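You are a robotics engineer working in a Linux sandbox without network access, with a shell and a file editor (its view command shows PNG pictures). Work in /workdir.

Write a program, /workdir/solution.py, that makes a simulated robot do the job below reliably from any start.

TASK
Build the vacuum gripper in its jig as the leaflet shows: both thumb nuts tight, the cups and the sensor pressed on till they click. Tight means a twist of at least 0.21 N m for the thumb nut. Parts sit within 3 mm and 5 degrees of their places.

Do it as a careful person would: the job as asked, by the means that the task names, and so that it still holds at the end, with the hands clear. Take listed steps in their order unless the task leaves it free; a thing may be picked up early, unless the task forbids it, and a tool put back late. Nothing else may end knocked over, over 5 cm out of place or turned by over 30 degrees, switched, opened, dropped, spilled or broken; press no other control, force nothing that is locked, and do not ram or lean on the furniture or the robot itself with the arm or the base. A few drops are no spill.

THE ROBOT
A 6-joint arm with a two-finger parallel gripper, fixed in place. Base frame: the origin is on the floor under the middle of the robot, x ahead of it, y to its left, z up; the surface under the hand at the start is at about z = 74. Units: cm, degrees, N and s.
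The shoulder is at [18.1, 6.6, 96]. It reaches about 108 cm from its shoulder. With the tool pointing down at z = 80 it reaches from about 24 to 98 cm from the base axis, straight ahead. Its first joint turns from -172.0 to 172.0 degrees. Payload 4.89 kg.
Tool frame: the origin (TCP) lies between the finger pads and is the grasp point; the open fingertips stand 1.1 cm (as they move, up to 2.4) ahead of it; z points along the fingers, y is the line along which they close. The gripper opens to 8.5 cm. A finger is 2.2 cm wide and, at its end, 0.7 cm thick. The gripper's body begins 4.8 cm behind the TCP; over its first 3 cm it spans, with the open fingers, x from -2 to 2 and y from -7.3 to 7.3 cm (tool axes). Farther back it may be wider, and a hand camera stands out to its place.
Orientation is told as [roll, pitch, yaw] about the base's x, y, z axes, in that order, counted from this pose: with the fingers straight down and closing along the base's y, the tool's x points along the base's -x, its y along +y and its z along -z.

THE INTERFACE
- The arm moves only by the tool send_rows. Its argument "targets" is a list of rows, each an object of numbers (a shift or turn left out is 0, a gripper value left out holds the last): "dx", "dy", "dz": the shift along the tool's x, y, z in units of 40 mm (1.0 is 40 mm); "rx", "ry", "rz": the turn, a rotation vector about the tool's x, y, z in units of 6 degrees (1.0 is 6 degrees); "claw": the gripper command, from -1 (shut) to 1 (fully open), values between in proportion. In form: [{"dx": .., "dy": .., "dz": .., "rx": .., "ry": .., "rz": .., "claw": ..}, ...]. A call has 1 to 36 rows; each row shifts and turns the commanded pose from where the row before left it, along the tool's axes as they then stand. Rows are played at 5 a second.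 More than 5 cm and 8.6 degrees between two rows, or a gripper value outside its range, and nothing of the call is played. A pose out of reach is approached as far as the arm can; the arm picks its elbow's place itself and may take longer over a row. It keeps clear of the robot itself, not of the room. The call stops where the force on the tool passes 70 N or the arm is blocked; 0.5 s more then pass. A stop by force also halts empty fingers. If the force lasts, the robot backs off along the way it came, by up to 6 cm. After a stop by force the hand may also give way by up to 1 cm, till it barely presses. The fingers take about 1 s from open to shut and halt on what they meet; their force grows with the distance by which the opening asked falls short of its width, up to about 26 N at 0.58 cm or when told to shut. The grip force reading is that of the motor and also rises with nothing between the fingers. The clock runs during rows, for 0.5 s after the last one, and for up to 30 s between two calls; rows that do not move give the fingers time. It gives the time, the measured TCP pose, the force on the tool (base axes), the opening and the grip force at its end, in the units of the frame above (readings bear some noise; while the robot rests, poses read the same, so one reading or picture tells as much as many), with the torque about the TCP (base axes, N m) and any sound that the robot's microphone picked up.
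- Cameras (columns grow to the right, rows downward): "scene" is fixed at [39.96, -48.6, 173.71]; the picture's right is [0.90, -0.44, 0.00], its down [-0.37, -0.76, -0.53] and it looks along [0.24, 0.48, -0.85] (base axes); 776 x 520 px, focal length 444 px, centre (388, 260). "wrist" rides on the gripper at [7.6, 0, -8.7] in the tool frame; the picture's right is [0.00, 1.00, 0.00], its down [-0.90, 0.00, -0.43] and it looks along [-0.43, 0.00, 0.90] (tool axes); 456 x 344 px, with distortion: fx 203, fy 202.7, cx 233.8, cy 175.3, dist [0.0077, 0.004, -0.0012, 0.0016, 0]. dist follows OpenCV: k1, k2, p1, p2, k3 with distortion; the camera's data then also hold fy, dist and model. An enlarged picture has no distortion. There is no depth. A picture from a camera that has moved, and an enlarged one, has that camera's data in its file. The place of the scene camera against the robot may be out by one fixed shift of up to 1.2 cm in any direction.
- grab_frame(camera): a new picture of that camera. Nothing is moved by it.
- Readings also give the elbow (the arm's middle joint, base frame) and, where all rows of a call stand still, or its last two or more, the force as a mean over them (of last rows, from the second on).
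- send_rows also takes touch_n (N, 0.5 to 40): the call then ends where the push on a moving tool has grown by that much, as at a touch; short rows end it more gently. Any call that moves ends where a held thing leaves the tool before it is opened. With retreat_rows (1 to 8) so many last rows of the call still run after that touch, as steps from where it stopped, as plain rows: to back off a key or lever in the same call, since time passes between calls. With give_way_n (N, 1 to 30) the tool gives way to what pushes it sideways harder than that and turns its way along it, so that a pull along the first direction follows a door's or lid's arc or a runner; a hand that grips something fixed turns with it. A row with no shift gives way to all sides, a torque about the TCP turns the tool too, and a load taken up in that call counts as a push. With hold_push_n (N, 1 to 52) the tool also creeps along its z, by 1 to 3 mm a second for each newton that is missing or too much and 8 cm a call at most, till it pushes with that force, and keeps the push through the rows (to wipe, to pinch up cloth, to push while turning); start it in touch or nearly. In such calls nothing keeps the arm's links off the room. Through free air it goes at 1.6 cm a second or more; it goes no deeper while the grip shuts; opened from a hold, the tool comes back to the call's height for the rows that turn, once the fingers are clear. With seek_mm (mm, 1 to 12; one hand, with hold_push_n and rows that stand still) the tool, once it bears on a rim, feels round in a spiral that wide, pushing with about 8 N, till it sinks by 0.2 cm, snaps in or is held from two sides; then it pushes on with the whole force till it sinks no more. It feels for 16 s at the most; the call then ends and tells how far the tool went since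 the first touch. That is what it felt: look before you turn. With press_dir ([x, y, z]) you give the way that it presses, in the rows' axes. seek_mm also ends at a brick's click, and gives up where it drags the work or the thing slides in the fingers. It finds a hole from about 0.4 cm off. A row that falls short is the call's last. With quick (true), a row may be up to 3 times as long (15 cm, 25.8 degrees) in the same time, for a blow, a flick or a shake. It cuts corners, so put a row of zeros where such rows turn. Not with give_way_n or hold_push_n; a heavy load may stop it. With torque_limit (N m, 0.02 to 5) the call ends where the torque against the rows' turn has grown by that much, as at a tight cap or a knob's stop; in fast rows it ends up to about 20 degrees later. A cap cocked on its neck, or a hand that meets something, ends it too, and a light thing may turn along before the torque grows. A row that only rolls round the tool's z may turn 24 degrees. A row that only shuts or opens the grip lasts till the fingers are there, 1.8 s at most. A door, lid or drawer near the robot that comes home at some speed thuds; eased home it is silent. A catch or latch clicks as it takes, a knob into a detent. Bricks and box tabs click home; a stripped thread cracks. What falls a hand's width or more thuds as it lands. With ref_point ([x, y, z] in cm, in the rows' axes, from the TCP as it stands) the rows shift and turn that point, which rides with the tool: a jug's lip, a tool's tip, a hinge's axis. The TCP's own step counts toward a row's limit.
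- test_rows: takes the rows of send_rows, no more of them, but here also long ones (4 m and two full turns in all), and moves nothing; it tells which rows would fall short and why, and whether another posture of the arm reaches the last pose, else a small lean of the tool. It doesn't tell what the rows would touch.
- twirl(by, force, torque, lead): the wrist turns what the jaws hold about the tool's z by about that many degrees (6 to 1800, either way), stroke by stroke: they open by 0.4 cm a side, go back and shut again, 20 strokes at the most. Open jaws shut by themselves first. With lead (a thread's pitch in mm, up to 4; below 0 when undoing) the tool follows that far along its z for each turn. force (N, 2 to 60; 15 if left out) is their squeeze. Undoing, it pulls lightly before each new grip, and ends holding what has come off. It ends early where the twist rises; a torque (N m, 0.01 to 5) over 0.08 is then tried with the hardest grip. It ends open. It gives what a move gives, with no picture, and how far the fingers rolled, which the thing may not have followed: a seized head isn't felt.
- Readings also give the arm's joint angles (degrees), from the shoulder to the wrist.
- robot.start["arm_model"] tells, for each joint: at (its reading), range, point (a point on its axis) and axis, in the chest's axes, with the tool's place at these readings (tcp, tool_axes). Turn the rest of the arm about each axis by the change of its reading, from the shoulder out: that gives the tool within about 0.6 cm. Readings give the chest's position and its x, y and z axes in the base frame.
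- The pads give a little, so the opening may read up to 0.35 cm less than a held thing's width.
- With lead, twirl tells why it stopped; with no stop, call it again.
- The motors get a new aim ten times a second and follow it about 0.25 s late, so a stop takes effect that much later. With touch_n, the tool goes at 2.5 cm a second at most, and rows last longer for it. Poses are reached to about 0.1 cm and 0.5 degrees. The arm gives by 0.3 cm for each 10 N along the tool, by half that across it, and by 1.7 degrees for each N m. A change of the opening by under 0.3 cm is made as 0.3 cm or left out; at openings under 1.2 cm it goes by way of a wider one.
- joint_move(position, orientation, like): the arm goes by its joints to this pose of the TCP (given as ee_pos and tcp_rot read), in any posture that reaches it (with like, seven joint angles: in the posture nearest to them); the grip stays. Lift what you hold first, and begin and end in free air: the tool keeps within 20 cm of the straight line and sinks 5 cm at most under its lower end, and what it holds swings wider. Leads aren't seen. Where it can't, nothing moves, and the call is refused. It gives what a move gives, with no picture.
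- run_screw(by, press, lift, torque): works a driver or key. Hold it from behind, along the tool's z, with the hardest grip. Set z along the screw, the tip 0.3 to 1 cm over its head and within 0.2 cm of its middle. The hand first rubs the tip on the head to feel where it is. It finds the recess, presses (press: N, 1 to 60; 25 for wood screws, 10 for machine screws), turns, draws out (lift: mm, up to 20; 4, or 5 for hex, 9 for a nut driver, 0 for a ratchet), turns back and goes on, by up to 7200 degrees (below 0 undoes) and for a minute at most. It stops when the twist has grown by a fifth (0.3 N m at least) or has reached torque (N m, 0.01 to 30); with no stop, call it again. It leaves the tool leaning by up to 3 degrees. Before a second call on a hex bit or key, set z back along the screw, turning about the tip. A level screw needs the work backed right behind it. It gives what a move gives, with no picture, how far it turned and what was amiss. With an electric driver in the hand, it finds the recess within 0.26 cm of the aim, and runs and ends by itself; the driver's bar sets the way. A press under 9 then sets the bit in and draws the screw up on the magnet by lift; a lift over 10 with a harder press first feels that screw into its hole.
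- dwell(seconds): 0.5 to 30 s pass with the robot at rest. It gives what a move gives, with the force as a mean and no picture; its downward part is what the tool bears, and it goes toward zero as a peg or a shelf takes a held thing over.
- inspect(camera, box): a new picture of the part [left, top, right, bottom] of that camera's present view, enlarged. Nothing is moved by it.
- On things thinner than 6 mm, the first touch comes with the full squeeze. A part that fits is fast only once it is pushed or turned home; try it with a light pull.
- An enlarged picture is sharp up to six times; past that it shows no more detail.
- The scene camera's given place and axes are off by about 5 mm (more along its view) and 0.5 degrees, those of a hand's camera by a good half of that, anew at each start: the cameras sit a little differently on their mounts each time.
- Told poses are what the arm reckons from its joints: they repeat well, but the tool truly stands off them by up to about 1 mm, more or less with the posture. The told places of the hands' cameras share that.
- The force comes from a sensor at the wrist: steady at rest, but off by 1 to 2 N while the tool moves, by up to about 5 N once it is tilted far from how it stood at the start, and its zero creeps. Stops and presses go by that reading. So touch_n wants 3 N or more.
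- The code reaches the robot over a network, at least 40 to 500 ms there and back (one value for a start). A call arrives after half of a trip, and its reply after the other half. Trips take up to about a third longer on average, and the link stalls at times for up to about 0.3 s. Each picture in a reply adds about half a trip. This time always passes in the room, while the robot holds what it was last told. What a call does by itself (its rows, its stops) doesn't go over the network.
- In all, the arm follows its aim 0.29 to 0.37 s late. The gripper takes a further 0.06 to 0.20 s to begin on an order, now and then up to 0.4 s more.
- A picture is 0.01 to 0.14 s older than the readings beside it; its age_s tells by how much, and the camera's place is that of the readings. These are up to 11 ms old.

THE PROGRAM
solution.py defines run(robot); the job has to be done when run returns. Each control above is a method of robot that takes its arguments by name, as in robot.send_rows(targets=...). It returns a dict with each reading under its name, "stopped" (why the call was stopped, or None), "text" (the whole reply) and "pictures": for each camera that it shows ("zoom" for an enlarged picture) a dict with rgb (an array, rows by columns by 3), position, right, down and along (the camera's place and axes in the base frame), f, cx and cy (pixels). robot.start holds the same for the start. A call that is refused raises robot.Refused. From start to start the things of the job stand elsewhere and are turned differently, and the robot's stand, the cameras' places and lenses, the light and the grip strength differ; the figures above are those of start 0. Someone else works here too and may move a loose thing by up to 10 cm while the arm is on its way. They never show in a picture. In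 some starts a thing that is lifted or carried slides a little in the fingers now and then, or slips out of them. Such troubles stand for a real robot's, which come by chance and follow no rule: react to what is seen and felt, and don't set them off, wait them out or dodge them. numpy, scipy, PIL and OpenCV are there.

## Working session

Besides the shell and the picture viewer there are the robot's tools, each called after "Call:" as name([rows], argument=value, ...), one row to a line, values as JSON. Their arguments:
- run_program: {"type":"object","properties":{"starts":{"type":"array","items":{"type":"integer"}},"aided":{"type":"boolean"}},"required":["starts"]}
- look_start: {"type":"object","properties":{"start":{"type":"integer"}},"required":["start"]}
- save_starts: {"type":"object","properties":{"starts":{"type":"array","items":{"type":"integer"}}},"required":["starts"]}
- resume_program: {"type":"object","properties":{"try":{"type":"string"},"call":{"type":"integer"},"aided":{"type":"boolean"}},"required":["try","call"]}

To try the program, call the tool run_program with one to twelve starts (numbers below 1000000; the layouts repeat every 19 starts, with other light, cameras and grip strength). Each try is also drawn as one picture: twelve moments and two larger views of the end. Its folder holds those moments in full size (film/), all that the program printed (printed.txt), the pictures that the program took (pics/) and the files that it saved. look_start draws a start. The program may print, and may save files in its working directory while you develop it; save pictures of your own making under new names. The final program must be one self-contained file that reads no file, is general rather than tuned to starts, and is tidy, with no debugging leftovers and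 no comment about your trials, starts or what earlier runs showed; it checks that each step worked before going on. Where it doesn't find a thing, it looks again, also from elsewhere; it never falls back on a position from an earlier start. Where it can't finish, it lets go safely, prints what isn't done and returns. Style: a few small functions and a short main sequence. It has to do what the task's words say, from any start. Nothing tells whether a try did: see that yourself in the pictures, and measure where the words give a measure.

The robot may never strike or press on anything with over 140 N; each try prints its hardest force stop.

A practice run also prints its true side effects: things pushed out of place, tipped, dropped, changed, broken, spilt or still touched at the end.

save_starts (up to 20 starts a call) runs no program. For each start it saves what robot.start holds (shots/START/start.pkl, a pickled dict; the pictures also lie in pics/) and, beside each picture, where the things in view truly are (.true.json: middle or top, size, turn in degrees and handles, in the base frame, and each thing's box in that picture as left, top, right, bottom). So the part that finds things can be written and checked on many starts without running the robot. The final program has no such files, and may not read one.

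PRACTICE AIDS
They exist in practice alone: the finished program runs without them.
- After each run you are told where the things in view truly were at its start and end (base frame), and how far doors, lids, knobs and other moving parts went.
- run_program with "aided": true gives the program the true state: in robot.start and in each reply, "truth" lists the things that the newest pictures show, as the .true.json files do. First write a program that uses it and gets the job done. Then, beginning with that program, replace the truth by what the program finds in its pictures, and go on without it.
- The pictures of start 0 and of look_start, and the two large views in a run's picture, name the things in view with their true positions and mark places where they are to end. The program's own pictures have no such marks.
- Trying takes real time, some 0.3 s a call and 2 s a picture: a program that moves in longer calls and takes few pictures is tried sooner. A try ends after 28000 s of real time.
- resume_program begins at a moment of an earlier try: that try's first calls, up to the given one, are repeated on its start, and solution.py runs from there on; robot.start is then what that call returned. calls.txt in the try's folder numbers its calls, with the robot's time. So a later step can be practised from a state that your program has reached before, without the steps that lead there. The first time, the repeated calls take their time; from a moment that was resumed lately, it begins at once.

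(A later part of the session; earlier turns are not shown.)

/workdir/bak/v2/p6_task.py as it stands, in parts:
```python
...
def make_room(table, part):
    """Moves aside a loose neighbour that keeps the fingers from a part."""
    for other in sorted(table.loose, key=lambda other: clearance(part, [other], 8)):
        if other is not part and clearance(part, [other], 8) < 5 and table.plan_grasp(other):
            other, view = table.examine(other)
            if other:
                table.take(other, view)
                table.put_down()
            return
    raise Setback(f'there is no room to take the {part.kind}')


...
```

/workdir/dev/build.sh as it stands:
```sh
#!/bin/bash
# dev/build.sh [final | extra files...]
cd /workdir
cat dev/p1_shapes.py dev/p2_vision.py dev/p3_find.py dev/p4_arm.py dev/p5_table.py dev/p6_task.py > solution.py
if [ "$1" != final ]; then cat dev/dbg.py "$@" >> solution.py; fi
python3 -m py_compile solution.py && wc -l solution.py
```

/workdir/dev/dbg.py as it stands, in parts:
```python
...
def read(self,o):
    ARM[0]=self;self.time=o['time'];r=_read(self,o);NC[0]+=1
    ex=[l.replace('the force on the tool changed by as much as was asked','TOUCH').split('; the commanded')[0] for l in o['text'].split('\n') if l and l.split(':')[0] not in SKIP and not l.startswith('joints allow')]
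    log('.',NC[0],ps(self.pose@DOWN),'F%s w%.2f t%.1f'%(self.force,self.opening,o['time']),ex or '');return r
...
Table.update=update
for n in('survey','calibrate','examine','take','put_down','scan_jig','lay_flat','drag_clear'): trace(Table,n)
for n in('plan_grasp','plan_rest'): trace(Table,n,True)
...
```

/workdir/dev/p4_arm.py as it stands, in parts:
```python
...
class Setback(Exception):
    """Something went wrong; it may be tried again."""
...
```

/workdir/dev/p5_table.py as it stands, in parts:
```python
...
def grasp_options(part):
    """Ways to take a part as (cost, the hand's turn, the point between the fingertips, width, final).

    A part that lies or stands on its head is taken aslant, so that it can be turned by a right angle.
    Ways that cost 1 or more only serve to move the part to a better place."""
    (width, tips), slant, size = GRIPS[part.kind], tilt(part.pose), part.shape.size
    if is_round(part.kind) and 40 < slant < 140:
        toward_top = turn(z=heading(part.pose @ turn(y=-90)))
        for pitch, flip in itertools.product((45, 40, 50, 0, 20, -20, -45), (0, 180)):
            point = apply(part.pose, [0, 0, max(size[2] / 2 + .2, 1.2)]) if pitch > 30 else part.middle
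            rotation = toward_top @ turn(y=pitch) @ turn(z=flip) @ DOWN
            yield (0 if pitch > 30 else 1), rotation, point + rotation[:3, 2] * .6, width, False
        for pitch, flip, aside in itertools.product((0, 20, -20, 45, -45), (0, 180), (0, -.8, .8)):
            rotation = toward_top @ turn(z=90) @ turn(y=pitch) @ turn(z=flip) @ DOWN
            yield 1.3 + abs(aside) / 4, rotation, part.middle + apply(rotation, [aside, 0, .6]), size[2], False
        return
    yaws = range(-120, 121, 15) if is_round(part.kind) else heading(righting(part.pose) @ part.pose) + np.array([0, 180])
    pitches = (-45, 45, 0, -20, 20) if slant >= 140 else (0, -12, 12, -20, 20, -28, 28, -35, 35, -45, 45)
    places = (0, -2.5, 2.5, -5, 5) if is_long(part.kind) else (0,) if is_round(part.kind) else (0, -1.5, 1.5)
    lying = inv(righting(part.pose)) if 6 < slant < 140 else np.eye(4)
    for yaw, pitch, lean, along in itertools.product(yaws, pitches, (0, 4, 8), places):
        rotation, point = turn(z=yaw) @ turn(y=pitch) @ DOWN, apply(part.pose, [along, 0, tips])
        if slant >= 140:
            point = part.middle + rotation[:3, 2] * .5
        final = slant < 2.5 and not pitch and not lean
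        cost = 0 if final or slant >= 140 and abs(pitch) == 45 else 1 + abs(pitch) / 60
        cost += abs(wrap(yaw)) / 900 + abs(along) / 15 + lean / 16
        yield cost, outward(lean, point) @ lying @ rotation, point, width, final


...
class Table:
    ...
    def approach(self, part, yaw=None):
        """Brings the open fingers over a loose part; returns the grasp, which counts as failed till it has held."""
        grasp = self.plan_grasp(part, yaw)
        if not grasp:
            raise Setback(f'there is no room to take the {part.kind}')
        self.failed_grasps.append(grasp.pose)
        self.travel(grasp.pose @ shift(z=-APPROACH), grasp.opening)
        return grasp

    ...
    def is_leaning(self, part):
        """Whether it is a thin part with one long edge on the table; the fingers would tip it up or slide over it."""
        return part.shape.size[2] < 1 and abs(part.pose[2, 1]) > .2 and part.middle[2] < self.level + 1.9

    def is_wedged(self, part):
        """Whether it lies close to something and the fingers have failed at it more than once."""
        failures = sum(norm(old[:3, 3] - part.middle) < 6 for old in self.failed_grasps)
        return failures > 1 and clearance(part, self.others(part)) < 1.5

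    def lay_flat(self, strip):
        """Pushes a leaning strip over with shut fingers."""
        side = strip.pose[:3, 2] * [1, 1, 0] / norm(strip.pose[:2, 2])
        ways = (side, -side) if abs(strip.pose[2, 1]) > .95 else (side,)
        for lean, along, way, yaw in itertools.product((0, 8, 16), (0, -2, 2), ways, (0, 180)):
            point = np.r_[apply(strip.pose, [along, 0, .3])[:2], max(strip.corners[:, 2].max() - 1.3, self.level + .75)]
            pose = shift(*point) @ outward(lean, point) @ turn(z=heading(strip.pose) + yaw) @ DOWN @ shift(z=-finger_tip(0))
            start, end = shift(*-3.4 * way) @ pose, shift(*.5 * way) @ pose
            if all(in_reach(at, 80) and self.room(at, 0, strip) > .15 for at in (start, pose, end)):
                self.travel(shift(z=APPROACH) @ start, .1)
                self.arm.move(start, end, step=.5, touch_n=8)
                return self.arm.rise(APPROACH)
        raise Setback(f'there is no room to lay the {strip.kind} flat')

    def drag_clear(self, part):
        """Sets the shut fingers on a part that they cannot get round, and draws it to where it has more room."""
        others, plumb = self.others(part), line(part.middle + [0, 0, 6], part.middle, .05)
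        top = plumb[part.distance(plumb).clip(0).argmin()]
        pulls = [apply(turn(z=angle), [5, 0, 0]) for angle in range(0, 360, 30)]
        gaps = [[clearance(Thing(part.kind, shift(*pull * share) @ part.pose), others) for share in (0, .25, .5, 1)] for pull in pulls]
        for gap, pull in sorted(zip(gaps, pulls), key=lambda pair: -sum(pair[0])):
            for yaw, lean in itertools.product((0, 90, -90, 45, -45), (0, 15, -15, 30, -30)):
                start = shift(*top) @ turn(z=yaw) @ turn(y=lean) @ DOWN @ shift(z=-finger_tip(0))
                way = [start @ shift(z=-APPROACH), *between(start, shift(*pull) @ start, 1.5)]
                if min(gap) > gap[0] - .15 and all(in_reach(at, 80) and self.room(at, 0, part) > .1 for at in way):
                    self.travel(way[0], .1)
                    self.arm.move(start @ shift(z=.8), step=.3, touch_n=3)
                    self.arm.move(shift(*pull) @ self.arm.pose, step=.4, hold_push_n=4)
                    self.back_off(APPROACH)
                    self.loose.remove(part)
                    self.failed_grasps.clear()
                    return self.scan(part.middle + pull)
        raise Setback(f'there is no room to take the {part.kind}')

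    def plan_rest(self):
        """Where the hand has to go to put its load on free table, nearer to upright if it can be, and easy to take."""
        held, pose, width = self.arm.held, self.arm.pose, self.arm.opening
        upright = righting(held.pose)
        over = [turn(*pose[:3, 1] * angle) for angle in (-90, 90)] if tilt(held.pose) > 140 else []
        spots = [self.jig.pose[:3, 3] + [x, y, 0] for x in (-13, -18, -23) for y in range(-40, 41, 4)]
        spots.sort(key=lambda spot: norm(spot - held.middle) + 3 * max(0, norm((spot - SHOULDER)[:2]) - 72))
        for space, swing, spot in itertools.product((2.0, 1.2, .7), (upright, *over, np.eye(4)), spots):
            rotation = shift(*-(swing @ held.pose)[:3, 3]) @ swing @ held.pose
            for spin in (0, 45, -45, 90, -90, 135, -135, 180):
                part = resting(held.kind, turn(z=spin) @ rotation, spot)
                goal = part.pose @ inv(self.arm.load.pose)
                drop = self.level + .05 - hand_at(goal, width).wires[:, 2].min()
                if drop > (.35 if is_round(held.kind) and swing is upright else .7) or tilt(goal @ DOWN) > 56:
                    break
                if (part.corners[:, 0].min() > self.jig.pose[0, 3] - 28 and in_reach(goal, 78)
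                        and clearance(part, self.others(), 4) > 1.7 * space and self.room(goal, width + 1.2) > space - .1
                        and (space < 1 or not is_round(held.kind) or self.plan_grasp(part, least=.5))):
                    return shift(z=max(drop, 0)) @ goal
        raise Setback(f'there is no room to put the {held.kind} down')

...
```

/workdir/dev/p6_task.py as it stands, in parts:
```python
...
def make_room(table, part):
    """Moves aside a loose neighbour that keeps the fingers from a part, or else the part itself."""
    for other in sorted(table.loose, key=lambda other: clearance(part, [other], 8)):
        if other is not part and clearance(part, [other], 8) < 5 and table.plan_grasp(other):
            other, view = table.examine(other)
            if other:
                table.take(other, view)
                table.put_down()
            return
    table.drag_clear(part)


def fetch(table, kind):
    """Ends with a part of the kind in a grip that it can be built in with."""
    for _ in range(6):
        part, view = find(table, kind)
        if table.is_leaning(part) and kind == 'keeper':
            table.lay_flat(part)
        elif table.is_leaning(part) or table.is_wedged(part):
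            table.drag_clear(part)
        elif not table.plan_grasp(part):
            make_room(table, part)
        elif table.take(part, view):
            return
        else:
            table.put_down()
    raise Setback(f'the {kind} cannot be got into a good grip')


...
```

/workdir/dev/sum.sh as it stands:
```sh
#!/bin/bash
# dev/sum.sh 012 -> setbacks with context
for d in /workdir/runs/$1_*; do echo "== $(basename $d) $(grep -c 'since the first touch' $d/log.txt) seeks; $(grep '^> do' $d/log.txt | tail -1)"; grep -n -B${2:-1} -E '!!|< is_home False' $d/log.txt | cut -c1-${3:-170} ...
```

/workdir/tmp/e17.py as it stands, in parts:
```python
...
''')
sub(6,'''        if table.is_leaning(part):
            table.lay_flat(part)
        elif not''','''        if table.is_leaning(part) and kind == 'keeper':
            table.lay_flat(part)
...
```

```bash
cd /workdir; cat dev/ed.py; python3 - <<'E'
import re
p=open('dev/p5_table.py').read()
a=p.index("    def is_wedged(self, part):");b=p.index("    def lay_flat(self, strip):")
p=p[:a]+p[b:]
a=p.index("    def drag_clear(self, part):");b=p.index("    def plan_rest(self):")
p=p[:a]+p[b:]
p=p.replace('''        """Whether it is a thin part with one long edge on the table; the fingers would tip it up or slide over it."""
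        return part.shape.size[2] < 1 and abs''','''        """Whether it is the keeper with one long edge on the table; the fingers would tip it up."""
        return part.kind == 'keeper' and abs''')
p=p.replace("abs(along) / 15 + lean / 16","abs(along) / 15 + lean / (16 if size[2] > 1 else 4)")
open('dev/p5_table.py','w').write(p)
p=open('dev/p6_task.py').read()
p=p.replace('''    """Moves aside a loose neighbour that keeps the fingers from a part, or else the part itself."""''','''    """Moves aside a loose neighbour that keeps the fingers from a part."""''')
p=p.replace("    table.drag_clear(part)\n\n\ndef fetch","    raise Setback(f'there is no room to take the {part.kind}')\n\n\ndef fetch")
p=p.replace('''        if table.is_leaning(part) and kind == 'keeper':
            table.lay_flat(part)
        elif table.is_leaning(part) or table.is_wedged(part):
            table.drag_clear(part)
''','''        if table.is_leaning(part):
            table.lay_flat(part)
''')
open('dev/p6_task.py','w').write(p)
p=open('dev/dbg.py').read().replace(",'drag_clear'","");open('dev/dbg.py','w').write(p)
E
grep -n "drag_clear\|is_wedged" dev/p*.py; dev/build.sh
```

```text
def sub(f,a,b,n=1):
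    f='/workdir/dev/'+{'1':'p1_shapes','2':'p2_vision','3':'p3_find','4':'p4_arm','5':'p5_table','6':'p6_task'}.get(str(f),str(f))+'.py'
    s=open(f).read();assert s.count(a)==1 or n==0 and a in s,(f,s.count(a),a);open(f,'w').write(s.replace(a,b))
1577 solution.py
```

Call:
run_program(starts=[59,60,61,62,63,64,65,66])

```text
start 59: the program ran to its end; ended at 1067 s after 465 calls; force stops 0; side effects: none; picture: runs/020_start59/film.png
truly, at the start (base frame, cm): arm flange middle [53.0, -1.5, 78.5], turned 167.0 degrees; flat gasket middle [63.0, 18.5, 75.2], turned -90.0 degrees; vacuum manifold middle [67.6, 4.7, 75.3], turned -41.0 degrees; gripper beam middle [79.4, 8.9, 74.6], turned 92.0 degrees; keeper strip middle [80.0, -38.4, 75.3], turned -87.0 degrees; ejector cartridge middle [57.8, -34.9, 75.6], turned 23.0 degrees; filter cartridge middle [73.4, -27.0, 75.6], turned 135.0 degrees; ejector cartridge middle [46.7, -36.8, 75.6], turned -47.0 degrees; cup stem middle [46.5, -41.3, 76.2], turned -68.0 degrees; cup stem middle [59.3, -65.2, 76.2], turned -88.0 degrees; cup stem middle [82.5, -20.3, 76.2], turned -45.0 degrees; cup stem middle [45.6, -20.1, 76.2], turned 37.0 degrees; thumb nut middle [82.4, 29.2, 74.7], turned -57.0 degrees; thumb nut middle [67.9, 29.3, 74.7], turned 140.0 degrees; suction cup middle [74.4, -62.7, 75.2], turned 35.0 degrees; suction cup middle [57.5, -12.2, 75.2], turned -63.0 degrees
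truly, at the end (base frame, cm): arm flange middle [67.0, -18.1, 79.5], turned 90.0 degrees; flat gasket middle [67.1, -18.1, 77.6], turned -90.0 degrees; vacuum manifold middle [67.1, -18.0, 79.0], turned -90.0 degrees; gripper beam middle [67.1, -18.0, 80.9], turned 90.0 degrees; keeper strip middle [67.0, -18.1, 81.8], turned -90.0 degrees; cup stem middle [67.1, -30.0, 82.8], turned 21.0 degrees; cup stem middle [67.1, -6.0, 82.8], turned 2.0 degrees; cup stem middle [67.1, -9.8, 82.8], turned 45.0 degrees; cup stem middle [67.1, -26.2, 82.8], turned 127.0 degrees; thumb nut middle [67.0, -14.7, 82.8], turned -7.0 degrees; thumb nut middle [67.0, -21.5, 82.8], turned -164.0 degrees; suction cup middle [67.1, -6.0, 85.4], turned 125.0 degrees; suction cup middle [67.1, -30.0, 85.4], turned 27.0 degrees; suction cup middle [67.1, -9.8, 85.4], turned 134.0 degrees; suction cup middle [67.1, -26.2, 85.4], turned 87.0 degrees; part sensor middle [67.0, -18.1, 83.2], turned -37.0 degrees
Trying again: the ejector is not home.
Trying again: there is no room to take the ejector.
The gripper is built.

start 60: the program ran to its end; ended at 1136 s after 441 calls; force stops 0; side effects: none; picture: runs/020_start60/film.png
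truly, at the start (base frame, cm): arm flange middle [77.7, 42.9, 78.5], turned 19.0 degrees; flat gasket middle [68.0, 28.5, 75.2], turned -90.0 degrees; vacuum manifold middle [44.7, 11.3, 75.3], turned -110.0 degrees; gripper beam middle [91.9, 21.5, 74.6], turned -106.0 degrees; keeper strip middle [83.6, -28.2, 75.3], turned -81.0 degrees; ejector cartridge middle [52.9, -9.1, 75.6], turned -90.0 degrees; filter cartridge middle [61.8, -45.6, 75.6], turned 84.0 degrees; ejector cartridge middle [55.6, -35.1, 75.6], turned -120.0 degrees; cup stem middle [73.9, -55.5, 76.2], turned 96.0 degrees; cup stem middle [57.7, -47.5, 76.2], turned 133.0 degrees; cup stem middle [72.1, -41.6, 76.2], turned -80.0 degrees; cup stem middle [57.0, -30.0, 76.2], turned -18.0 degrees; thumb nut middle [62.4, 0.5, 74.7], turned -109.0 degrees; thumb nut middle [52.7, 1.7, 74.7], turned -126.0 degrees; suction cup middle [44.5, -33.7, 75.2], turned -70.0 degrees; suction cup middle [60.1, -17.8, 75.2], turned -24.0 degrees
truly, at the end (base frame, cm): arm flange middle [72.0, -8.0, 79.5], turned 90.0 degrees; flat gasket middle [72.0, -7.9, 77.6], turned -90.0 degrees; vacuum manifold middle [72.0, -8.1, 79.0], turned -90.0 degrees; gripper beam middle [72.0, -8.1, 80.9], turned 90.0 degrees; keeper strip middle [72.1, -8.1, 81.8], turned -90.0 degrees; cup stem middle [72.0, 0.1, 82.8], turned -172.0 degrees; cup stem middle [72.0, -16.3, 82.8], turned -137.0 degrees; cup stem middle [72.0, 3.9, 82.8], turned 11.0 degrees; cup stem middle [72.0, -20.1, 82.8], turned 71.0 degrees; thumb nut middle [72.0, -4.6, 82.8], turned -62.0 degrees; thumb nut middle [72.0, -11.4, 82.8], turned -62.0 degrees; suction cup middle [72.0, -16.3, 85.4], turned 20.0 degrees; suction cup middle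 [72.0, 0.1, 85.4], turned 66.0 degrees; suction cup middle [72.0, 3.9, 85.4], turned 99.0 degrees; suction cup middle [72.0, -20.1, 85.4], turned -76.0 degrees; part sensor middle [72.1, -8.1, 83.2], turned -103.0 degrees
The gripper is built.

start 61: the program ran to its end; ended at 1035 s after 481 calls; force stops 0; side effects: none; picture: runs/020_start61/film.png
truly, at the start (base frame, cm): arm flange middle [63.8, 5.2, 78.5], turned 8.0 degrees; flat gasket middle [73.2, 48.3, 75.2], turned -93.0 degrees; vacuum manifold middle [51.5, 10.6, 75.3], turned -78.0 degrees; gripper beam middle [86.4, 37.5, 74.6], turned -175.0 degrees; keeper strip middle [89.8, -9.7, 75.3], turned -89.0 degrees; ejector cartridge middle [61.0, -26.7, 75.6], turned -106.0 degrees; filter cartridge middle [85.5, -1.5, 75.6], turned 70.0 degrees; ejector cartridge middle [85.5, 22.6, 75.6], turned -141.0 degrees; cup stem middle [91.7, 7.5, 76.2], turned -163.0 degrees; cup stem middle [67.1, -8.0, 76.2], turned 168.0 degrees; cup stem middle [58.0, -8.6, 76.2], turned -4.0 degrees; cup stem middle [59.8, -20.8, 76.2], turned 105.0 degrees; thumb nut middle [82.6, 49.5, 74.7], turned -171.0 degrees; thumb nut middle [62.6, 39.2, 74.7], turned 34.0 degrees; suction cup middle [65.6, -24.8, 75.2], turned -71.0 degrees; suction cup middle [53.4, -0.4, 75.2], turned -2.0 degrees
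truly, at the end (base frame, cm): arm flange middle [77.0, 12.0, 79.5], turned 90.0 degrees; flat gasket middle [77.0, 12.0, 77.6], turned -90.0 degrees; vacuum manifold middle [77.1, 11.9, 79.0], turned -90.0 degrees; gripper beam middle [77.0, 12.0, 80.9], turned -90.0 degrees; keeper strip middle [77.0, 12.0, 81.8], turned -91.0 degrees; cup stem middle [77.0, 0.0, 82.8], turned 86.0 degrees; cup stem middle [77.1, 20.1, 82.8], turned -166.0 degrees; thumb nut middle [77.0, 8.6, 82.8], turned -103.0 degrees; thumb nut middle [77.0, 15.4, 82.8], turned 82.0 degrees; suction cup middle [77.0, 3.8, 85.4], turned 19.0 degrees; suction cup middle [77.0, 0.0, 85.4], turned 87.0 degrees; suction cup middle [77.1, 20.1, 85.4], turned -72.0 degrees; suction cup middle [77.1, 24.0, 85.4], turned -125.0 degrees; part sensor middle [77.0, 12.0, 83.2], turned 147.0 degrees; leaflet middle [105.8, 11.5, 87.3], turned -91.0 degrees
Trying again: the stem slipped.
Trying again: the nut slipped.
The gripper is built.

start 62: the program ran to its end; ended at 1007 s after 478 calls; force stops 0; side effects: none; picture: runs/020_start62/film.png
truly, at the start (base frame, cm): arm flange middle [83.9, 52.1, 78.5], turned 127.0 degrees; flat gasket middle [72.9, 48.1, 75.2], turned -85.0 degrees; vacuum manifold middle [89.2, 41.5, 75.3], turned 171.0 degrees; gripper beam middle [88.9, 20.6, 74.6], turned -83.0 degrees; keeper strip middle [88.0, -8.5, 75.3], turned -90.0 degrees; ejector cartridge middle [99.0, -14.1, 75.6], turned -32.0 degrees; filter cartridge middle [63.7, 14.7, 75.6], turned -76.0 degrees; ejector cartridge middle [70.5, -5.0, 75.6], turned -16.0 degrees; cup stem middle [76.9, -22.2, 76.2], turned -21.0 degrees; cup stem middle [92.9, -15.4,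 76.2], turned 10.0 degrees; cup stem middle [77.1, -13.5, 76.2], turned -51.0 degrees; cup stem middle [53.2, -3.8, 76.2], turned 37.0 degrees; thumb nut middle [66.6, 20.8, 74.7], turned -161.0 degrees; thumb nut middle [58.8, 31.2, 74.7], turned -28.0 degrees; suction cup middle [64.1, 2.4, 75.2], turned 43.0 degrees; suction cup middle [50.5, -17.2, 75.2], turned 107.0 degrees
truly, at the end (base frame, cm): arm flange middle [77.0, 12.0, 79.5], turned 90.0 degrees; flat gasket middle [77.0, 12.1, 77.6], turned -90.0 degrees; vacuum manifold middle [77.0, 12.1, 79.0], turned -90.0 degrees; gripper beam middle [77.0, 12.0, 80.9], turned -90.0 degrees; keeper strip middle [77.0, 11.9, 81.8], turned -90.0 degrees; cup stem middle [77.0, 20.2, 82.8], turned 80.0 degrees; cup stem middle [77.0, 0.0, 82.8], turned 101.0 degrees; cup stem middle [77.0, 24.0, 82.8], turned 38.0 degrees; cup stem middle [77.0, 3.8, 82.8], turned 126.0 degrees; thumb nut middle [77.0, 15.4, 82.8], turned -105.0 degrees; thumb nut middle [77.0, 8.6, 82.8], turned 37.0 degrees; suction cup middle [77.0, 24.0, 85.4], turned 132.0 degrees; suction cup middle [77.0, 3.8, 85.4], turned -167.0 degrees; suction cup middle [77.0, 20.2, 85.4], turned -180.0 degrees; suction cup middle [77.0, 0.0, 85.4], turned 144.0 degrees; part sensor middle [77.0, 11.9, 83.2], turned 111.0 degrees
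The gripper is built.

start 63: the program ran to its end; ended at 1037 s after 485 calls; force stops 0; side effects: none; picture: runs/020_start63/film.png
truly, at the start (base frame, cm): arm flange middle [72.8, 8.6, 78.5], turned -119.0 degrees; flat gasket middle [78.0, 33.5, 75.2], turned -90.0 degrees; vacuum manifold middle [68.6, 20.8, 75.3], turned 145.0 degrees; gripper beam middle [89.5, 18.3, 74.6], turned -78.0 degrees; keeper strip middle [94.9, -23.8, 75.3], turned -96.0 degrees; ejector cartridge middle [69.2, -12.0, 75.6], turned 103.0 degrees; filter cartridge middle [64.5, -24.7, 75.6], turned 31.0 degrees; ejector cartridge middle [59.8, -21.2, 75.6], turned 25.0 degrees; cup stem middle [75.9, -28.9, 76.2], turned 15.0 degrees; cup stem middle [71.1, -20.2, 76.2], turned 166.0 degrees; cup stem middle [62.3, -13.4, 76.2], turned 154.0 degrees; cup stem middle [79.3, -43.6, 76.2], turned -162.0 degrees; thumb nut middle [81.0, 46.9, 74.7], turned 79.0 degrees; thumb nut middle [79.1, 22.7, 74.7], turned -45.0 degrees; suction cup middle [64.9, -6.3, 75.2], turned -135.0 degrees; suction cup middle [64.3, -0.7, 75.2], turned -78.0 degrees
truly, at the end (base frame, cm): arm flange middle [82.0, -3.0, 79.5], turned -90.0 degrees; vacuum manifold middle [82.0, -3.0, 79.0], turned 90.0 degrees; gripper beam middle [82.1, -3.1, 80.9], turned -89.0 degrees; keeper strip middle [82.1, -3.1, 81.8], turned 91.0 degrees; cup stem middle [81.9, 8.9, 82.8], turned 106.0 degrees; cup stem middle [82.2, -11.3, 82.8], turned -102.0 degrees; cup stem middle [82.3, -15.1, 82.8], turned -116.0 degrees; cup stem middle [82.0, 5.1, 82.8], turned -71.0 degrees; thumb nut middle [82.0, 0.4, 82.8], turned 121.0 degrees; thumb nut middle [82.0, -6.4, 82.8],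 turned 10.0 degrees; suction cup middle [82.3, -11.3, 85.4], turned 167.0 degrees; suction cup middle [82.0, 5.1, 85.4], turned 13.0 degrees; suction cup middle [81.9, 8.9, 85.4], turned 31.0 degrees; suction cup middle [82.3, -15.1, 85.4], turned 69.0 degrees; part sensor middle [82.1, -3.1, 83.2], turned 62.0 degrees; leaflet middle [110.0, 2.4, 87.3], turned -86.0 degrees
The gripper is built.

start 64: the program ran to its end; ended at 1322 s after 500 calls; force stops 0; side effects: none; picture: runs/020_start64/film.png
truly, at the start (base frame, cm): arm flange middle [66.9, 18.9, 78.5], turned -103.0 degrees; flat gasket middle [68.0, 33.5, 75.2], turned -90.0 degrees; vacuum manifold middle [56.3, 6.1, 75.3], turned 168.0 degrees; gripper beam middle [88.1, 30.4, 74.6], turned 1.0 degrees; keeper strip middle [85.7, -25.2, 75.0], turned -94.0 degrees; ejector cartridge middle [69.7, -19.8, 74.8], turned 155.0 degrees; filter cartridge middle [64.9, -39.4, 75.6], turned 104.0 degrees; ejector cartridge middle [62.7, -31.6, 75.6], turned 85.0 degrees; cup stem middle [85.3, 11.3, 76.2], turned 40.0 degrees; cup stem middle [80.7, -11.8, 76.2], turned 0.0 degrees; cup stem middle [60.3, -4.2, 76.2], turned -14.0 degrees; cup stem middle [87.5, 5.3, 76.2], turned -136.0 degrees; thumb nut middle [85.0, 38.0, 74.7], turned -26.0 degrees; thumb nut middle [61.3, 40.9, 74.7], turned -136.0 degrees; suction cup middle [56.0, -17.9, 75.2], turned 168.0 degrees; suction cup middle [58.4, -8.0, 75.2], turned 180.0 degrees
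truly, at the end (base frame, cm): arm flange middle [72.1, -3.0, 79.5], turned -90.0 degrees; flat gasket middle [72.0, -3.0, 77.6], turned -90.0 degrees; vacuum manifold middle [72.1, -3.0, 79.0], turned 90.0 degrees; gripper beam middle [72.1, -3.1, 80.9], turned 90.0 degrees; keeper strip middle [72.1, -3.0, 81.8], turned -90.0 degrees; cup stem middle [72.2, -15.1, 82.8], turned 128.0 degrees; cup stem middle [72.2, 5.1, 82.8], turned 90.0 degrees; cup stem middle [72.1, 8.9, 82.8], turned 31.0 degrees; cup stem middle [72.2, -11.3, 82.8], turned -47.0 degrees; thumb nut middle [72.1, -6.4, 82.9], turned 30.0 degrees; thumb nut middle [72.1, 0.4, 82.9], turned -88.0 degrees; suction cup middle [72.2, 8.9, 85.4], turned -102.0 degrees; suction cup middle [72.2, -15.1, 85.4], turned -91.0 degrees; suction cup middle [72.2, 5.1, 85.4], turned -90.0 degrees; suction cup middle [72.2, -11.3, 85.4], turned -153.0 degrees; part sensor middle [72.2, -3.0, 83.2], turned 81.0 degrees
The gripper is built.

start 65: the program ran to its end; ended at 1394 s after 560 calls; force stops 0; side effects: none; picture: runs/020_start65/film.png
truly, at the start (base frame, cm): arm flange middle [59.7, 17.5, 78.5], turned 34.0 degrees; flat gasket middle [67.6, 29.3, 75.2], turned -90.0 degrees; vacuum manifold middle [58.3, -11.1, 75.3], turned 95.0 degrees; gripper beam middle [85.4, 7.3, 74.6], turned 86.0 degrees; keeper strip middle [84.1, -28.6, 75.3], turned -93.0 degrees; ejector cartridge middle [49.7, -41.8, 75.6], turned -38.0 degrees; filter cartridge middle [57.7, -21.6, 75.6], turned -67.0 degrees; ejector cartridge middle [52.4, -15.1, 75.6], turned 21.0 degrees; cup stem middle [50.1, -3.5, 76.2], turned -71.0 degrees; cup stem middle [84.4, -11.4, 76.2],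 turned 18.0 degrees; cup stem middle [49.2, -20.5, 76.2], turned -86.0 degrees; cup stem middle [55.2, -37.2, 76.2], turned 46.0 degrees; thumb nut middle [60.5, 8.6, 74.7], turned 94.0 degrees; thumb nut middle [94.3, 32.1, 74.7], turned 79.0 degrees; suction cup middle [73.4, -53.0, 75.2], turned -11.0 degrees; suction cup middle [72.1, -48.1, 75.2], turned 179.0 degrees
truly, at the end (base frame, cm): arm flange middle [72.0, -8.1, 79.5], turned 90.0 degrees; flat gasket middle [72.1, -8.0, 77.6], turned -90.0 degrees; vacuum manifold middle [72.0, -8.0, 79.0], turned 90.0 degrees; gripper beam middle [72.0, -8.1, 80.9], turned 89.0 degrees; keeper strip middle [72.0, -8.1, 81.8], turned -91.0 degrees; cup stem middle [71.9, -20.1, 82.8], turned 18.0 degrees; cup stem middle [72.2, 3.9, 82.8], turned 55.0 degrees; cup stem middle [72.0, -16.3, 82.8], turned 3.0 degrees; cup stem middle [72.1, 0.1, 82.8], turned -124.0 degrees; thumb nut middle [72.0, -11.5, 82.8], turned 149.0 degrees; thumb nut middle [72.0, -4.7, 82.8], turned 129.0 degrees; suction cup middle [71.9, -20.1, 85.4], turned -72.0 degrees; suction cup middle [72.0, -16.3, 85.4], turned -92.0 degrees; suction cup middle [72.1, 0.1, 85.4], turned -76.0 degrees; suction cup middle [72.2, 3.9, 85.4], turned 117.0 degrees; part sensor middle [72.0, -8.1, 83.2], turned -38.0 degrees
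Trying again: the stem does not go in.
Trying again: the stem slipped.
Trying again: the cup has slid in the fingers.
The gripper is built.

start 66: the program ran to its end; ended at 1068 s after 475 calls; force stops 0; side effects: none; picture: runs/020_start66/film.png
truly, at the start (base frame, cm): arm flange middle [58.1, 2.6, 78.5], turned -39.0 degrees; flat gasket middle [68.1, 28.0, 75.2], turned -87.0 degrees; vacuum manifold middle [87.7, 34.1, 75.3], turned 145.0 degrees; gripper beam middle [79.0, 8.1, 74.6], turned -59.0 degrees; keeper strip middle [83.8, -28.7, 75.3], turned -91.0 degrees; ejector cartridge middle [61.2, -19.6, 75.6], turned -154.0 degrees; filter cartridge middle [62.4, -27.2, 75.6], turned -23.0 degrees; ejector cartridge middle [59.7, -42.2, 75.6], turned 57.0 degrees; cup stem middle [56.1, -28.3, 76.2], turned -112.0 degrees; cup stem middle [93.2, -38.8, 76.2], turned -111.0 degrees; cup stem middle [56.1, -12.1, 76.2], turned -46.0 degrees; cup stem middle [53.9, -18.7, 76.2], turned 109.0 degrees; thumb nut middle [62.8, 16.8, 74.7], turned 72.0 degrees; thumb nut middle [56.4, 22.8, 74.7], turned 141.0 degrees; suction cup middle [62.5, -10.2, 75.2], turned -44.0 degrees; suction cup middle [70.1, -53.8, 75.2], turned -45.0 degrees
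truly, at the end (base frame, cm): arm flange middle [72.0, -8.0, 79.5], turned -90.0 degrees; flat gasket middle [72.0, -8.0, 77.6], turned -89.0 degrees; vacuum manifold middle [72.0, -8.0, 79.0], turned 90.0 degrees; gripper beam middle [72.0, -8.0, 80.9], turned -89.0 degrees; keeper strip middle [72.0, -8.1, 81.8], turned -89.0 degrees; cup stem middle [72.3, -20.0, 82.8], turned -21.0 degrees; cup stem middle [71.8, 3.9, 82.8], turned -19.0 degrees; cup stem middle [71.9, 0.1, 82.8], turned 45.0 degrees; cup stem middle [72.2, -16.3, 82.8], turned -161.0 degrees; thumb nut middle [72.0, -4.6, 82.8], turned 119.0 degrees; thumb nut middle [72.0, -11.4, 82.8], turned -164.0 degrees; suction cup middle [72.3, -20.0, 85.4], turned 46.0 degrees; suction cup middle [71.8, 3.9, 85.4], turned 46.0 degrees; suction cup middle [71.9, 0.1, 85.4], turned -112.0 degrees; suction cup middle [72.2, -16.3, 85.4], turned -166.0 degrees; part sensor middle [68.7, -21.5, 76.4], turned 25.0 degrees
Stopped: no sensor is to be found. Not built in: sensor
```

```bash
cd /workdir; cp solution.py bak/clean_v3c.py; dev/sum.sh 020 2 200 20; grep -n sensor runs/020_start66/log.txt | cut -c1-220 | head -40
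```

```text
== 020_start59 1 seeks; > do  sensor@0 t1016 r1276
348-  fit measure ejector 0.83 d [ 0.  0. -0.] [-0.  0.  0.] (67.11 -16.21 78.50|1.5 -0.5 -0.0) d090
349-  < is_upside_down True
350: !! take Setback('there is no room to take the ejector')
== 020_start60 0 seeks; > do  sensor@0 t1089 r1359
== 020_start61 2 seeks; > do  sensor@0 t999 r1310
433-  . 210 (66.01 3.80 79.92|0.0 0.1 90.5) F[ 0.5 -0.2 -0.6] w1.16 t333.6 
434-  . 211 (69.13 3.84 87.48|0.1 0.1 90.9) F[0.2 0.4 0. ] w0.00 t335.3 ['stopped in row 6: the held thing left the tool']
435: !! line_up Setback('the stem slipped')
--
642-  fit sight_load nut 0.78 d [ 0. -0.  0.] [0. 0. 0.] (82.61 49.44 74.01|0.1 0.0 0.0) d133
643-  . 311 (82.65 49.44 78.71|0.1 0.0 -0.0) F[ 0.7  0.  -0.4] w0.00 t479.9 ['stopped in row 2: the held thing left the tool']
644: !! take Setback('the nut slipped')
== 020_start62 0 seeks; > do  sensor@0 t972 r1262
== 020_start63 0 seeks; > do  sensor@0 t984 r1297
== 020_start64 2 seeks; > do  sensor@0 t1261 r1474
== 020_start65 1 seeks; > do  sensor@0 t1354 r1721
504-  < height 1.32
505-  < height 1.32
506: !! lower Setback('the stem does not go in')
--
587-  . 273 (83.44 3.54 79.77|0.0 -0.1 -91.8) F[ 0.5 -0.4 -0.5] w1.20 t480.3 
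588-  . 274 (72.74 3.90 87.39|-0.1 0.3 -92.3) F[ 0.8  0.  -0.3] w0.00 t482.7 ['heard: thud', 'stopped in row 8: the held thing left the tool']
589: !! line_up Setback('the stem slipped')
--
939-  . 453 (72.15 0.04 90.27|-0.1 0.3 89.0) F[ 0.2 -0.2 -0.6] w2.13 t1131.3 
940-  fit sight_load cup 0.18 d [0.01 0.   0.03] [ 0. -0.  0.] (72.15 -0.03 86.89|-0.1 0.1 89.0) d194
941: !! line_up Setback('the cup has slid in the fingers')
== 020_start66 1 seeks; > do  sensor@0 t980 r1276
943-  update d215 +  - 
944- < survey        
945:!! do Defeat('no sensor is to be found')
19: update d007 + flange(58.08 2.88 74.00|0.0 0.0 141.1) m1.94 nut(56.48 22.98 74.00|-0.0 -0.0 0.0) m1.92 nut(62.88 17.02 74.00|0.0 0.0 -0.0) m1.91 cup(62.39 -9.87 74.00|-0.0 0.0 -0.0) m1.86 gasket(68.17 28.24 75.00|-0.0
51: update d031 + flange(58.09 2.54 73.99|0.0 -0.0 140.9) m1.95 nut(56.47 22.67 73.99|-0.0 -0.0 0.0) m1.93 nut(62.87 16.70 73.99|0.0 0.0 -0.0) m1.91 cup(62.39 -10.26 73.99|-0.0 0.0 -0.0) m1.85 gasket(68.13 27.85 74.99|-0
82:sensor(68.56 -21.61 74.89|0.0 -0.0 -0.0) m1.40
375: > examine  sensor(68.56 -21.61 74.89|0.0 -0.0 -0.0) m1.40 t294 r410
874:> do  sensor@0 t980 r1276
916:  update d203 + sensor(68.42 -21.64 77.94|-180.0 0.0 -0.0) m1.18 - 
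921: > examine  sensor(68.42 -21.64 77.94|-180.0 0.0 -0.0) m1.18 0.00 t1035 r1328
945:!! do Defeat('no sensor is to be found')
```

View /workdir/runs/020_start66/film.png

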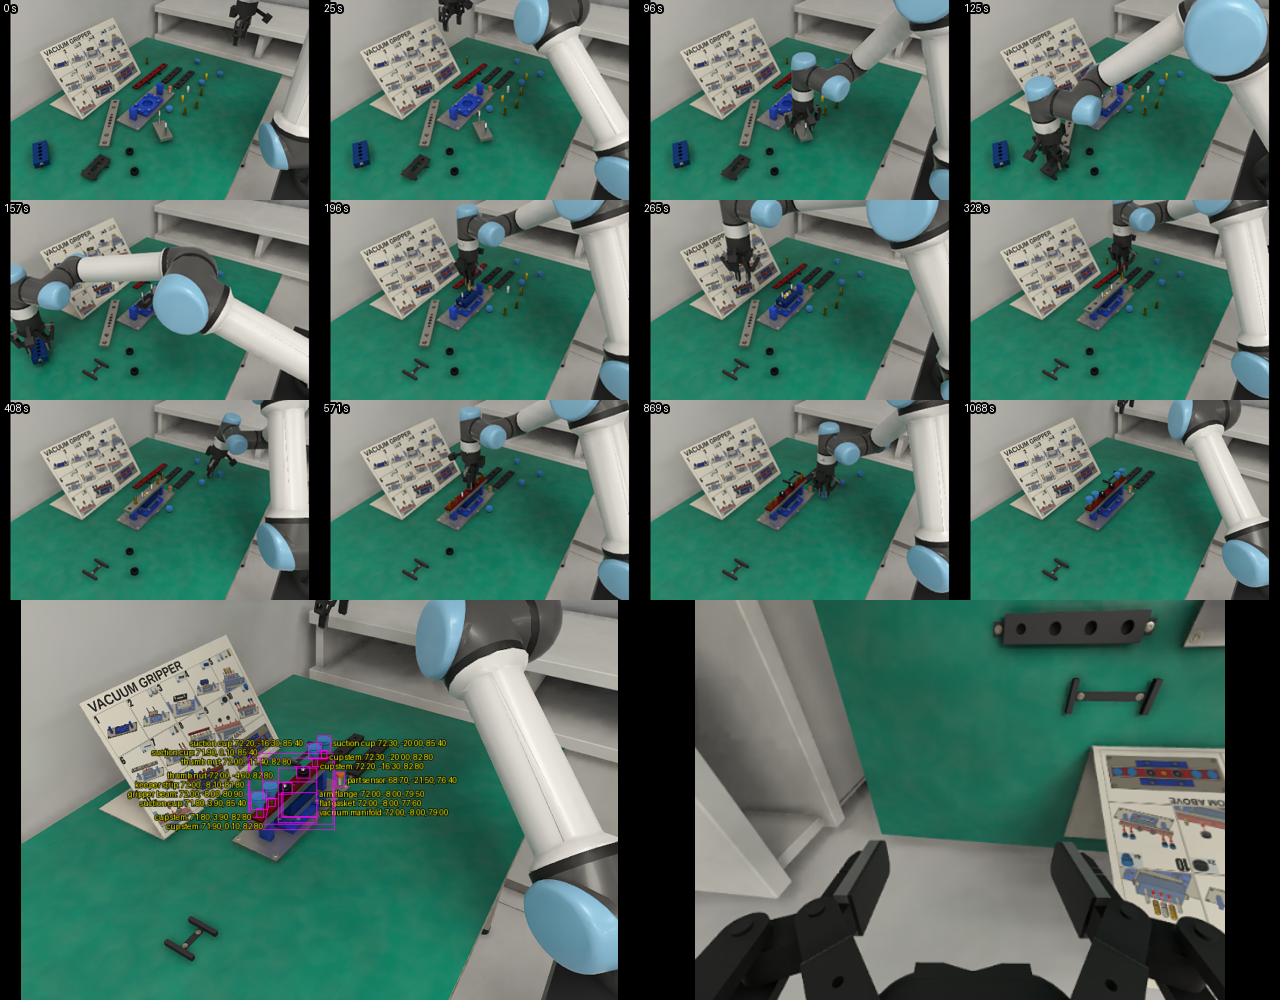

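```bash
cd /workdir; sed -n '370,384p;874,945p' runs/020_start66/log.txt | grep -v '^ *\. ' | cut -c1-200; cat dev/rl.py; cat dev/mont.py
```

```text
  fit sight_stack stack 0.86 d [-0.02  0.05 -0.  ] [ 0.  -0.  -0.2] (72.00 -7.96 73.99|-0.0 -0.0 90.1) d095
  fit seen_at_seat beam 0.84 d [-0.    0.01  0.05] [ 0.2 -0.1  0. ] (72.00 -7.95 80.34|-0.1 -0.2 90.1) d096
  < shows_paint 0.99
 < seen_at_seat beam(72.00 -7.95 80.34|-0.1 -0.2 90.1) m0.00
> do  stem@-12 t294 r410
 > examine  sensor(68.56 -21.61 74.89|0.0 -0.0 -0.0) m1.40 t294 r410
  update d097 +  - 
  update d098 + stem(53.90 -18.57 73.96|0.0 0.0 0.0) m1.88 - ejector(53.74 -18.80 73.99|-0.0 -0.0 -0.0) m1.78
 < examine None 
 < plan_grasp G(56.24 -28.23 77.88|-0.0 -0.0 0.0) o2.5 True s1.20
 < plan_grasp G(53.90 -18.57 77.88|0.0 -0.0 -0.0) o2.5 True s1.20
 < plan_grasp G(56.00 -12.12 77.88|-0.0 -0.0 0.0) o2.5 True s1.20
 < plan_grasp G(92.79 -38.83 77.83|0.0 -12.0 -0.0) o2.5 False s0.00
> do  sensor@0 t980 r1276
 > survey  7 34 t980 r1276
  update d186 +  - 
  update d187 +  - 
  update d188 +  - 
  update d189 +  - 
  update d190 +  - 
  update d191 +  - 
  update d192 +  - 
  update d193 +  - 
 < survey        
 > scan_jig  t1002 r1295
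  update d194 +  - 
  update d195 +  - 
  update d196 +  - 
  update d197 +  - 
 > survey  -7 42 t1012 r1305
  update d198 +  - 
  update d199 +  - 
  update d200 +  - 
  update d201 +  - 
  update d202 +  - 
  update d203 + sensor(68.42 -21.64 77.94|-180.0 0.0 -0.0) m1.18 - 
  update d204 +  - 
  update d205 +  - 
 < survey        
 < plan_grasp G(67.06 -21.64 77.78|-0.0 -45.0 0.0) o3.1 False s0.47
 > examine  sensor(68.42 -21.64 77.94|-180.0 0.0 -0.0) m1.18 0.00 t1035 r1328
  update d206 +  - 
  update d207 +  - 
 < examine None 
 > survey  0 28 t1044 r1336
  update d208 +  - 
  update d209 +  - 
  update d210 +  - 
  update d211 +  - 
  update d212 +  - 
  update d213 +  - 
  update d214 +  - 
  update d215 +  - 
 < survey        
!! do Defeat('no sensor is to be found')
"""offline access to a run: Run(dir).view(call) etc."""
import re,json,sys,os,pickle,glob,numpy as np
exec(''.join(open(f).read() for f in sorted(glob.glob('/workdir/dev/p[1-9]_*.py'))))
np.set_printoptions(precision=2,suppress=True,linewidth=200)
def ps(T): return '(%.2f %.2f %.2f|%.1f %.1f %.1f)'%(*T[:3,3],*Rotation.from_matrix(T[:3,:3]).as_euler('xyz',degrees=True))
import warnings;warnings.simplefilter('ignore')
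class Run:
    def __init__(s,name):
        s.d=d='/workdir/runs/%s/'%name;s.R={};s.W={};s.lines=open(d+'log.txt').read().split('\n');s.D={};last=0
        for l in s.lines:
            m=re.match(r'\s*\. (\d+) \((\S+) (\S+) (\S+)\|(\S+) (\S+) (\S+)\).* w([\d.]+) t',l)
            if m:
                v=list(map(float,m.groups()[1:]));last=int(m[1]);s.R[last]=shift(*v[:3])@turn(z=v[5])@turn(y=v[4])@turn(x=v[3])@DOWN;s.W[last]=v[6]
            for k in re.findall(r' d(\d\d\d)\b',l): s.D[int(k)]=last+1
        s.P=dict(zip([int(l.split()[0]) for l in open(d+'calls.txt') if 'inspect' in l],sorted(glob.glob(d+'pics/*_zoom.json'),key=lambda f:int(os.path.basename(f).split('_')[0]))))
        s.st=s.state(0);s.mount,s.corr,s.level=s.st['mount'],s.st['corr'],s.st['level']
    def state(s,k):
        st=pickle.load(open(s.d+'state%02d.pkl'%k,'rb'))
        for n in('fixtures','built','loose'):
            L=[]
            for kind,pose,merit in st.get(n,()): t=Thing(kind,pose);t.merit=merit;L.append(t)
            st[n]=L
        return st
    def pic(s,n):
        j=json.load(open(s.P[n]));j['rgb']=cv2.imread(s.P[n][:-4]+'png')[:,:,::-1];return j
    def view(s,n,reading=True,corr=None):
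        k=max(k for k in s.R if k<n);j=s.pic(n)
        return View(j,s.R[k]@s.mount if reading else camera_pose(j),s.corr if corr is None else corr,hand_at(s.R[k],s.W[k]))
def draw(view,things,scale=1.5):
    im=cv2.resize(((view.image[:,:,::-1].clip(0,255)/255.)**.8*255).astype(np.uint8),None,fx=scale,fy=scale,interpolation=cv2.INTER_CUBIC)
    for k,(t,o) in enumerate(things):
        U=view.outline(t,o)[1]
        for u in U: cv2.circle(im,tuple(np.round(((u+.5)*scale-.5)*8).astype(int).tolist()),8,[(0,0,255),(255,0,255),(0,255,255)][k%3],-1,cv2.LINE_AA,3)
    return im
import sys,cv2,numpy as np
def mont(files,out,cols=3,scale=1.0,gamma=1.0,label=True):
    ims=[]
    for f in files:
        im=cv2.imread(f) if isinstance(f,str) else f
        if gamma!=1: im=((im/255.)**gamma*255).astype(np.uint8)
        im=cv2.resize(im,None,fx=scale,fy=scale,interpolation=cv2.INTER_CUBIC if scale>1 else cv2.INTER_AREA)
        if isinstance(f,str) and label: cv2.putText(im,f.split('/')[-1][:-4],(4,16),0,.5,(0,0,255),1)
        ims.append(im)
    h=max(i.shape[0] for i in ims);w=max(i.shape[1] for i in ims)
    cols=min(cols,len(ims));rows=-(-len(ims)//cols)
    M=np.zeros((rows*h,cols*w,3),np.uint8)
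    for k,i in enumerate(ims): M[k//cols*h:k//cols*h+i.shape[0],k%cols*w:k%cols*w+i.shape[1]]=i
    cv2.imwrite(out,M)
if __name__=='__main__':
    mont(sys.argv[4:],'tmp/v.png',int(sys.argv[1]),float(sys.argv[2]),float(sys.argv[3]))
```

```bash
cd /workdir; R=runs/020_start66; python3 dev/mont.py 2 .9 1 $R/d097* $R/d206* $R/d207* $R/d194*
```

```text
(no output)
```

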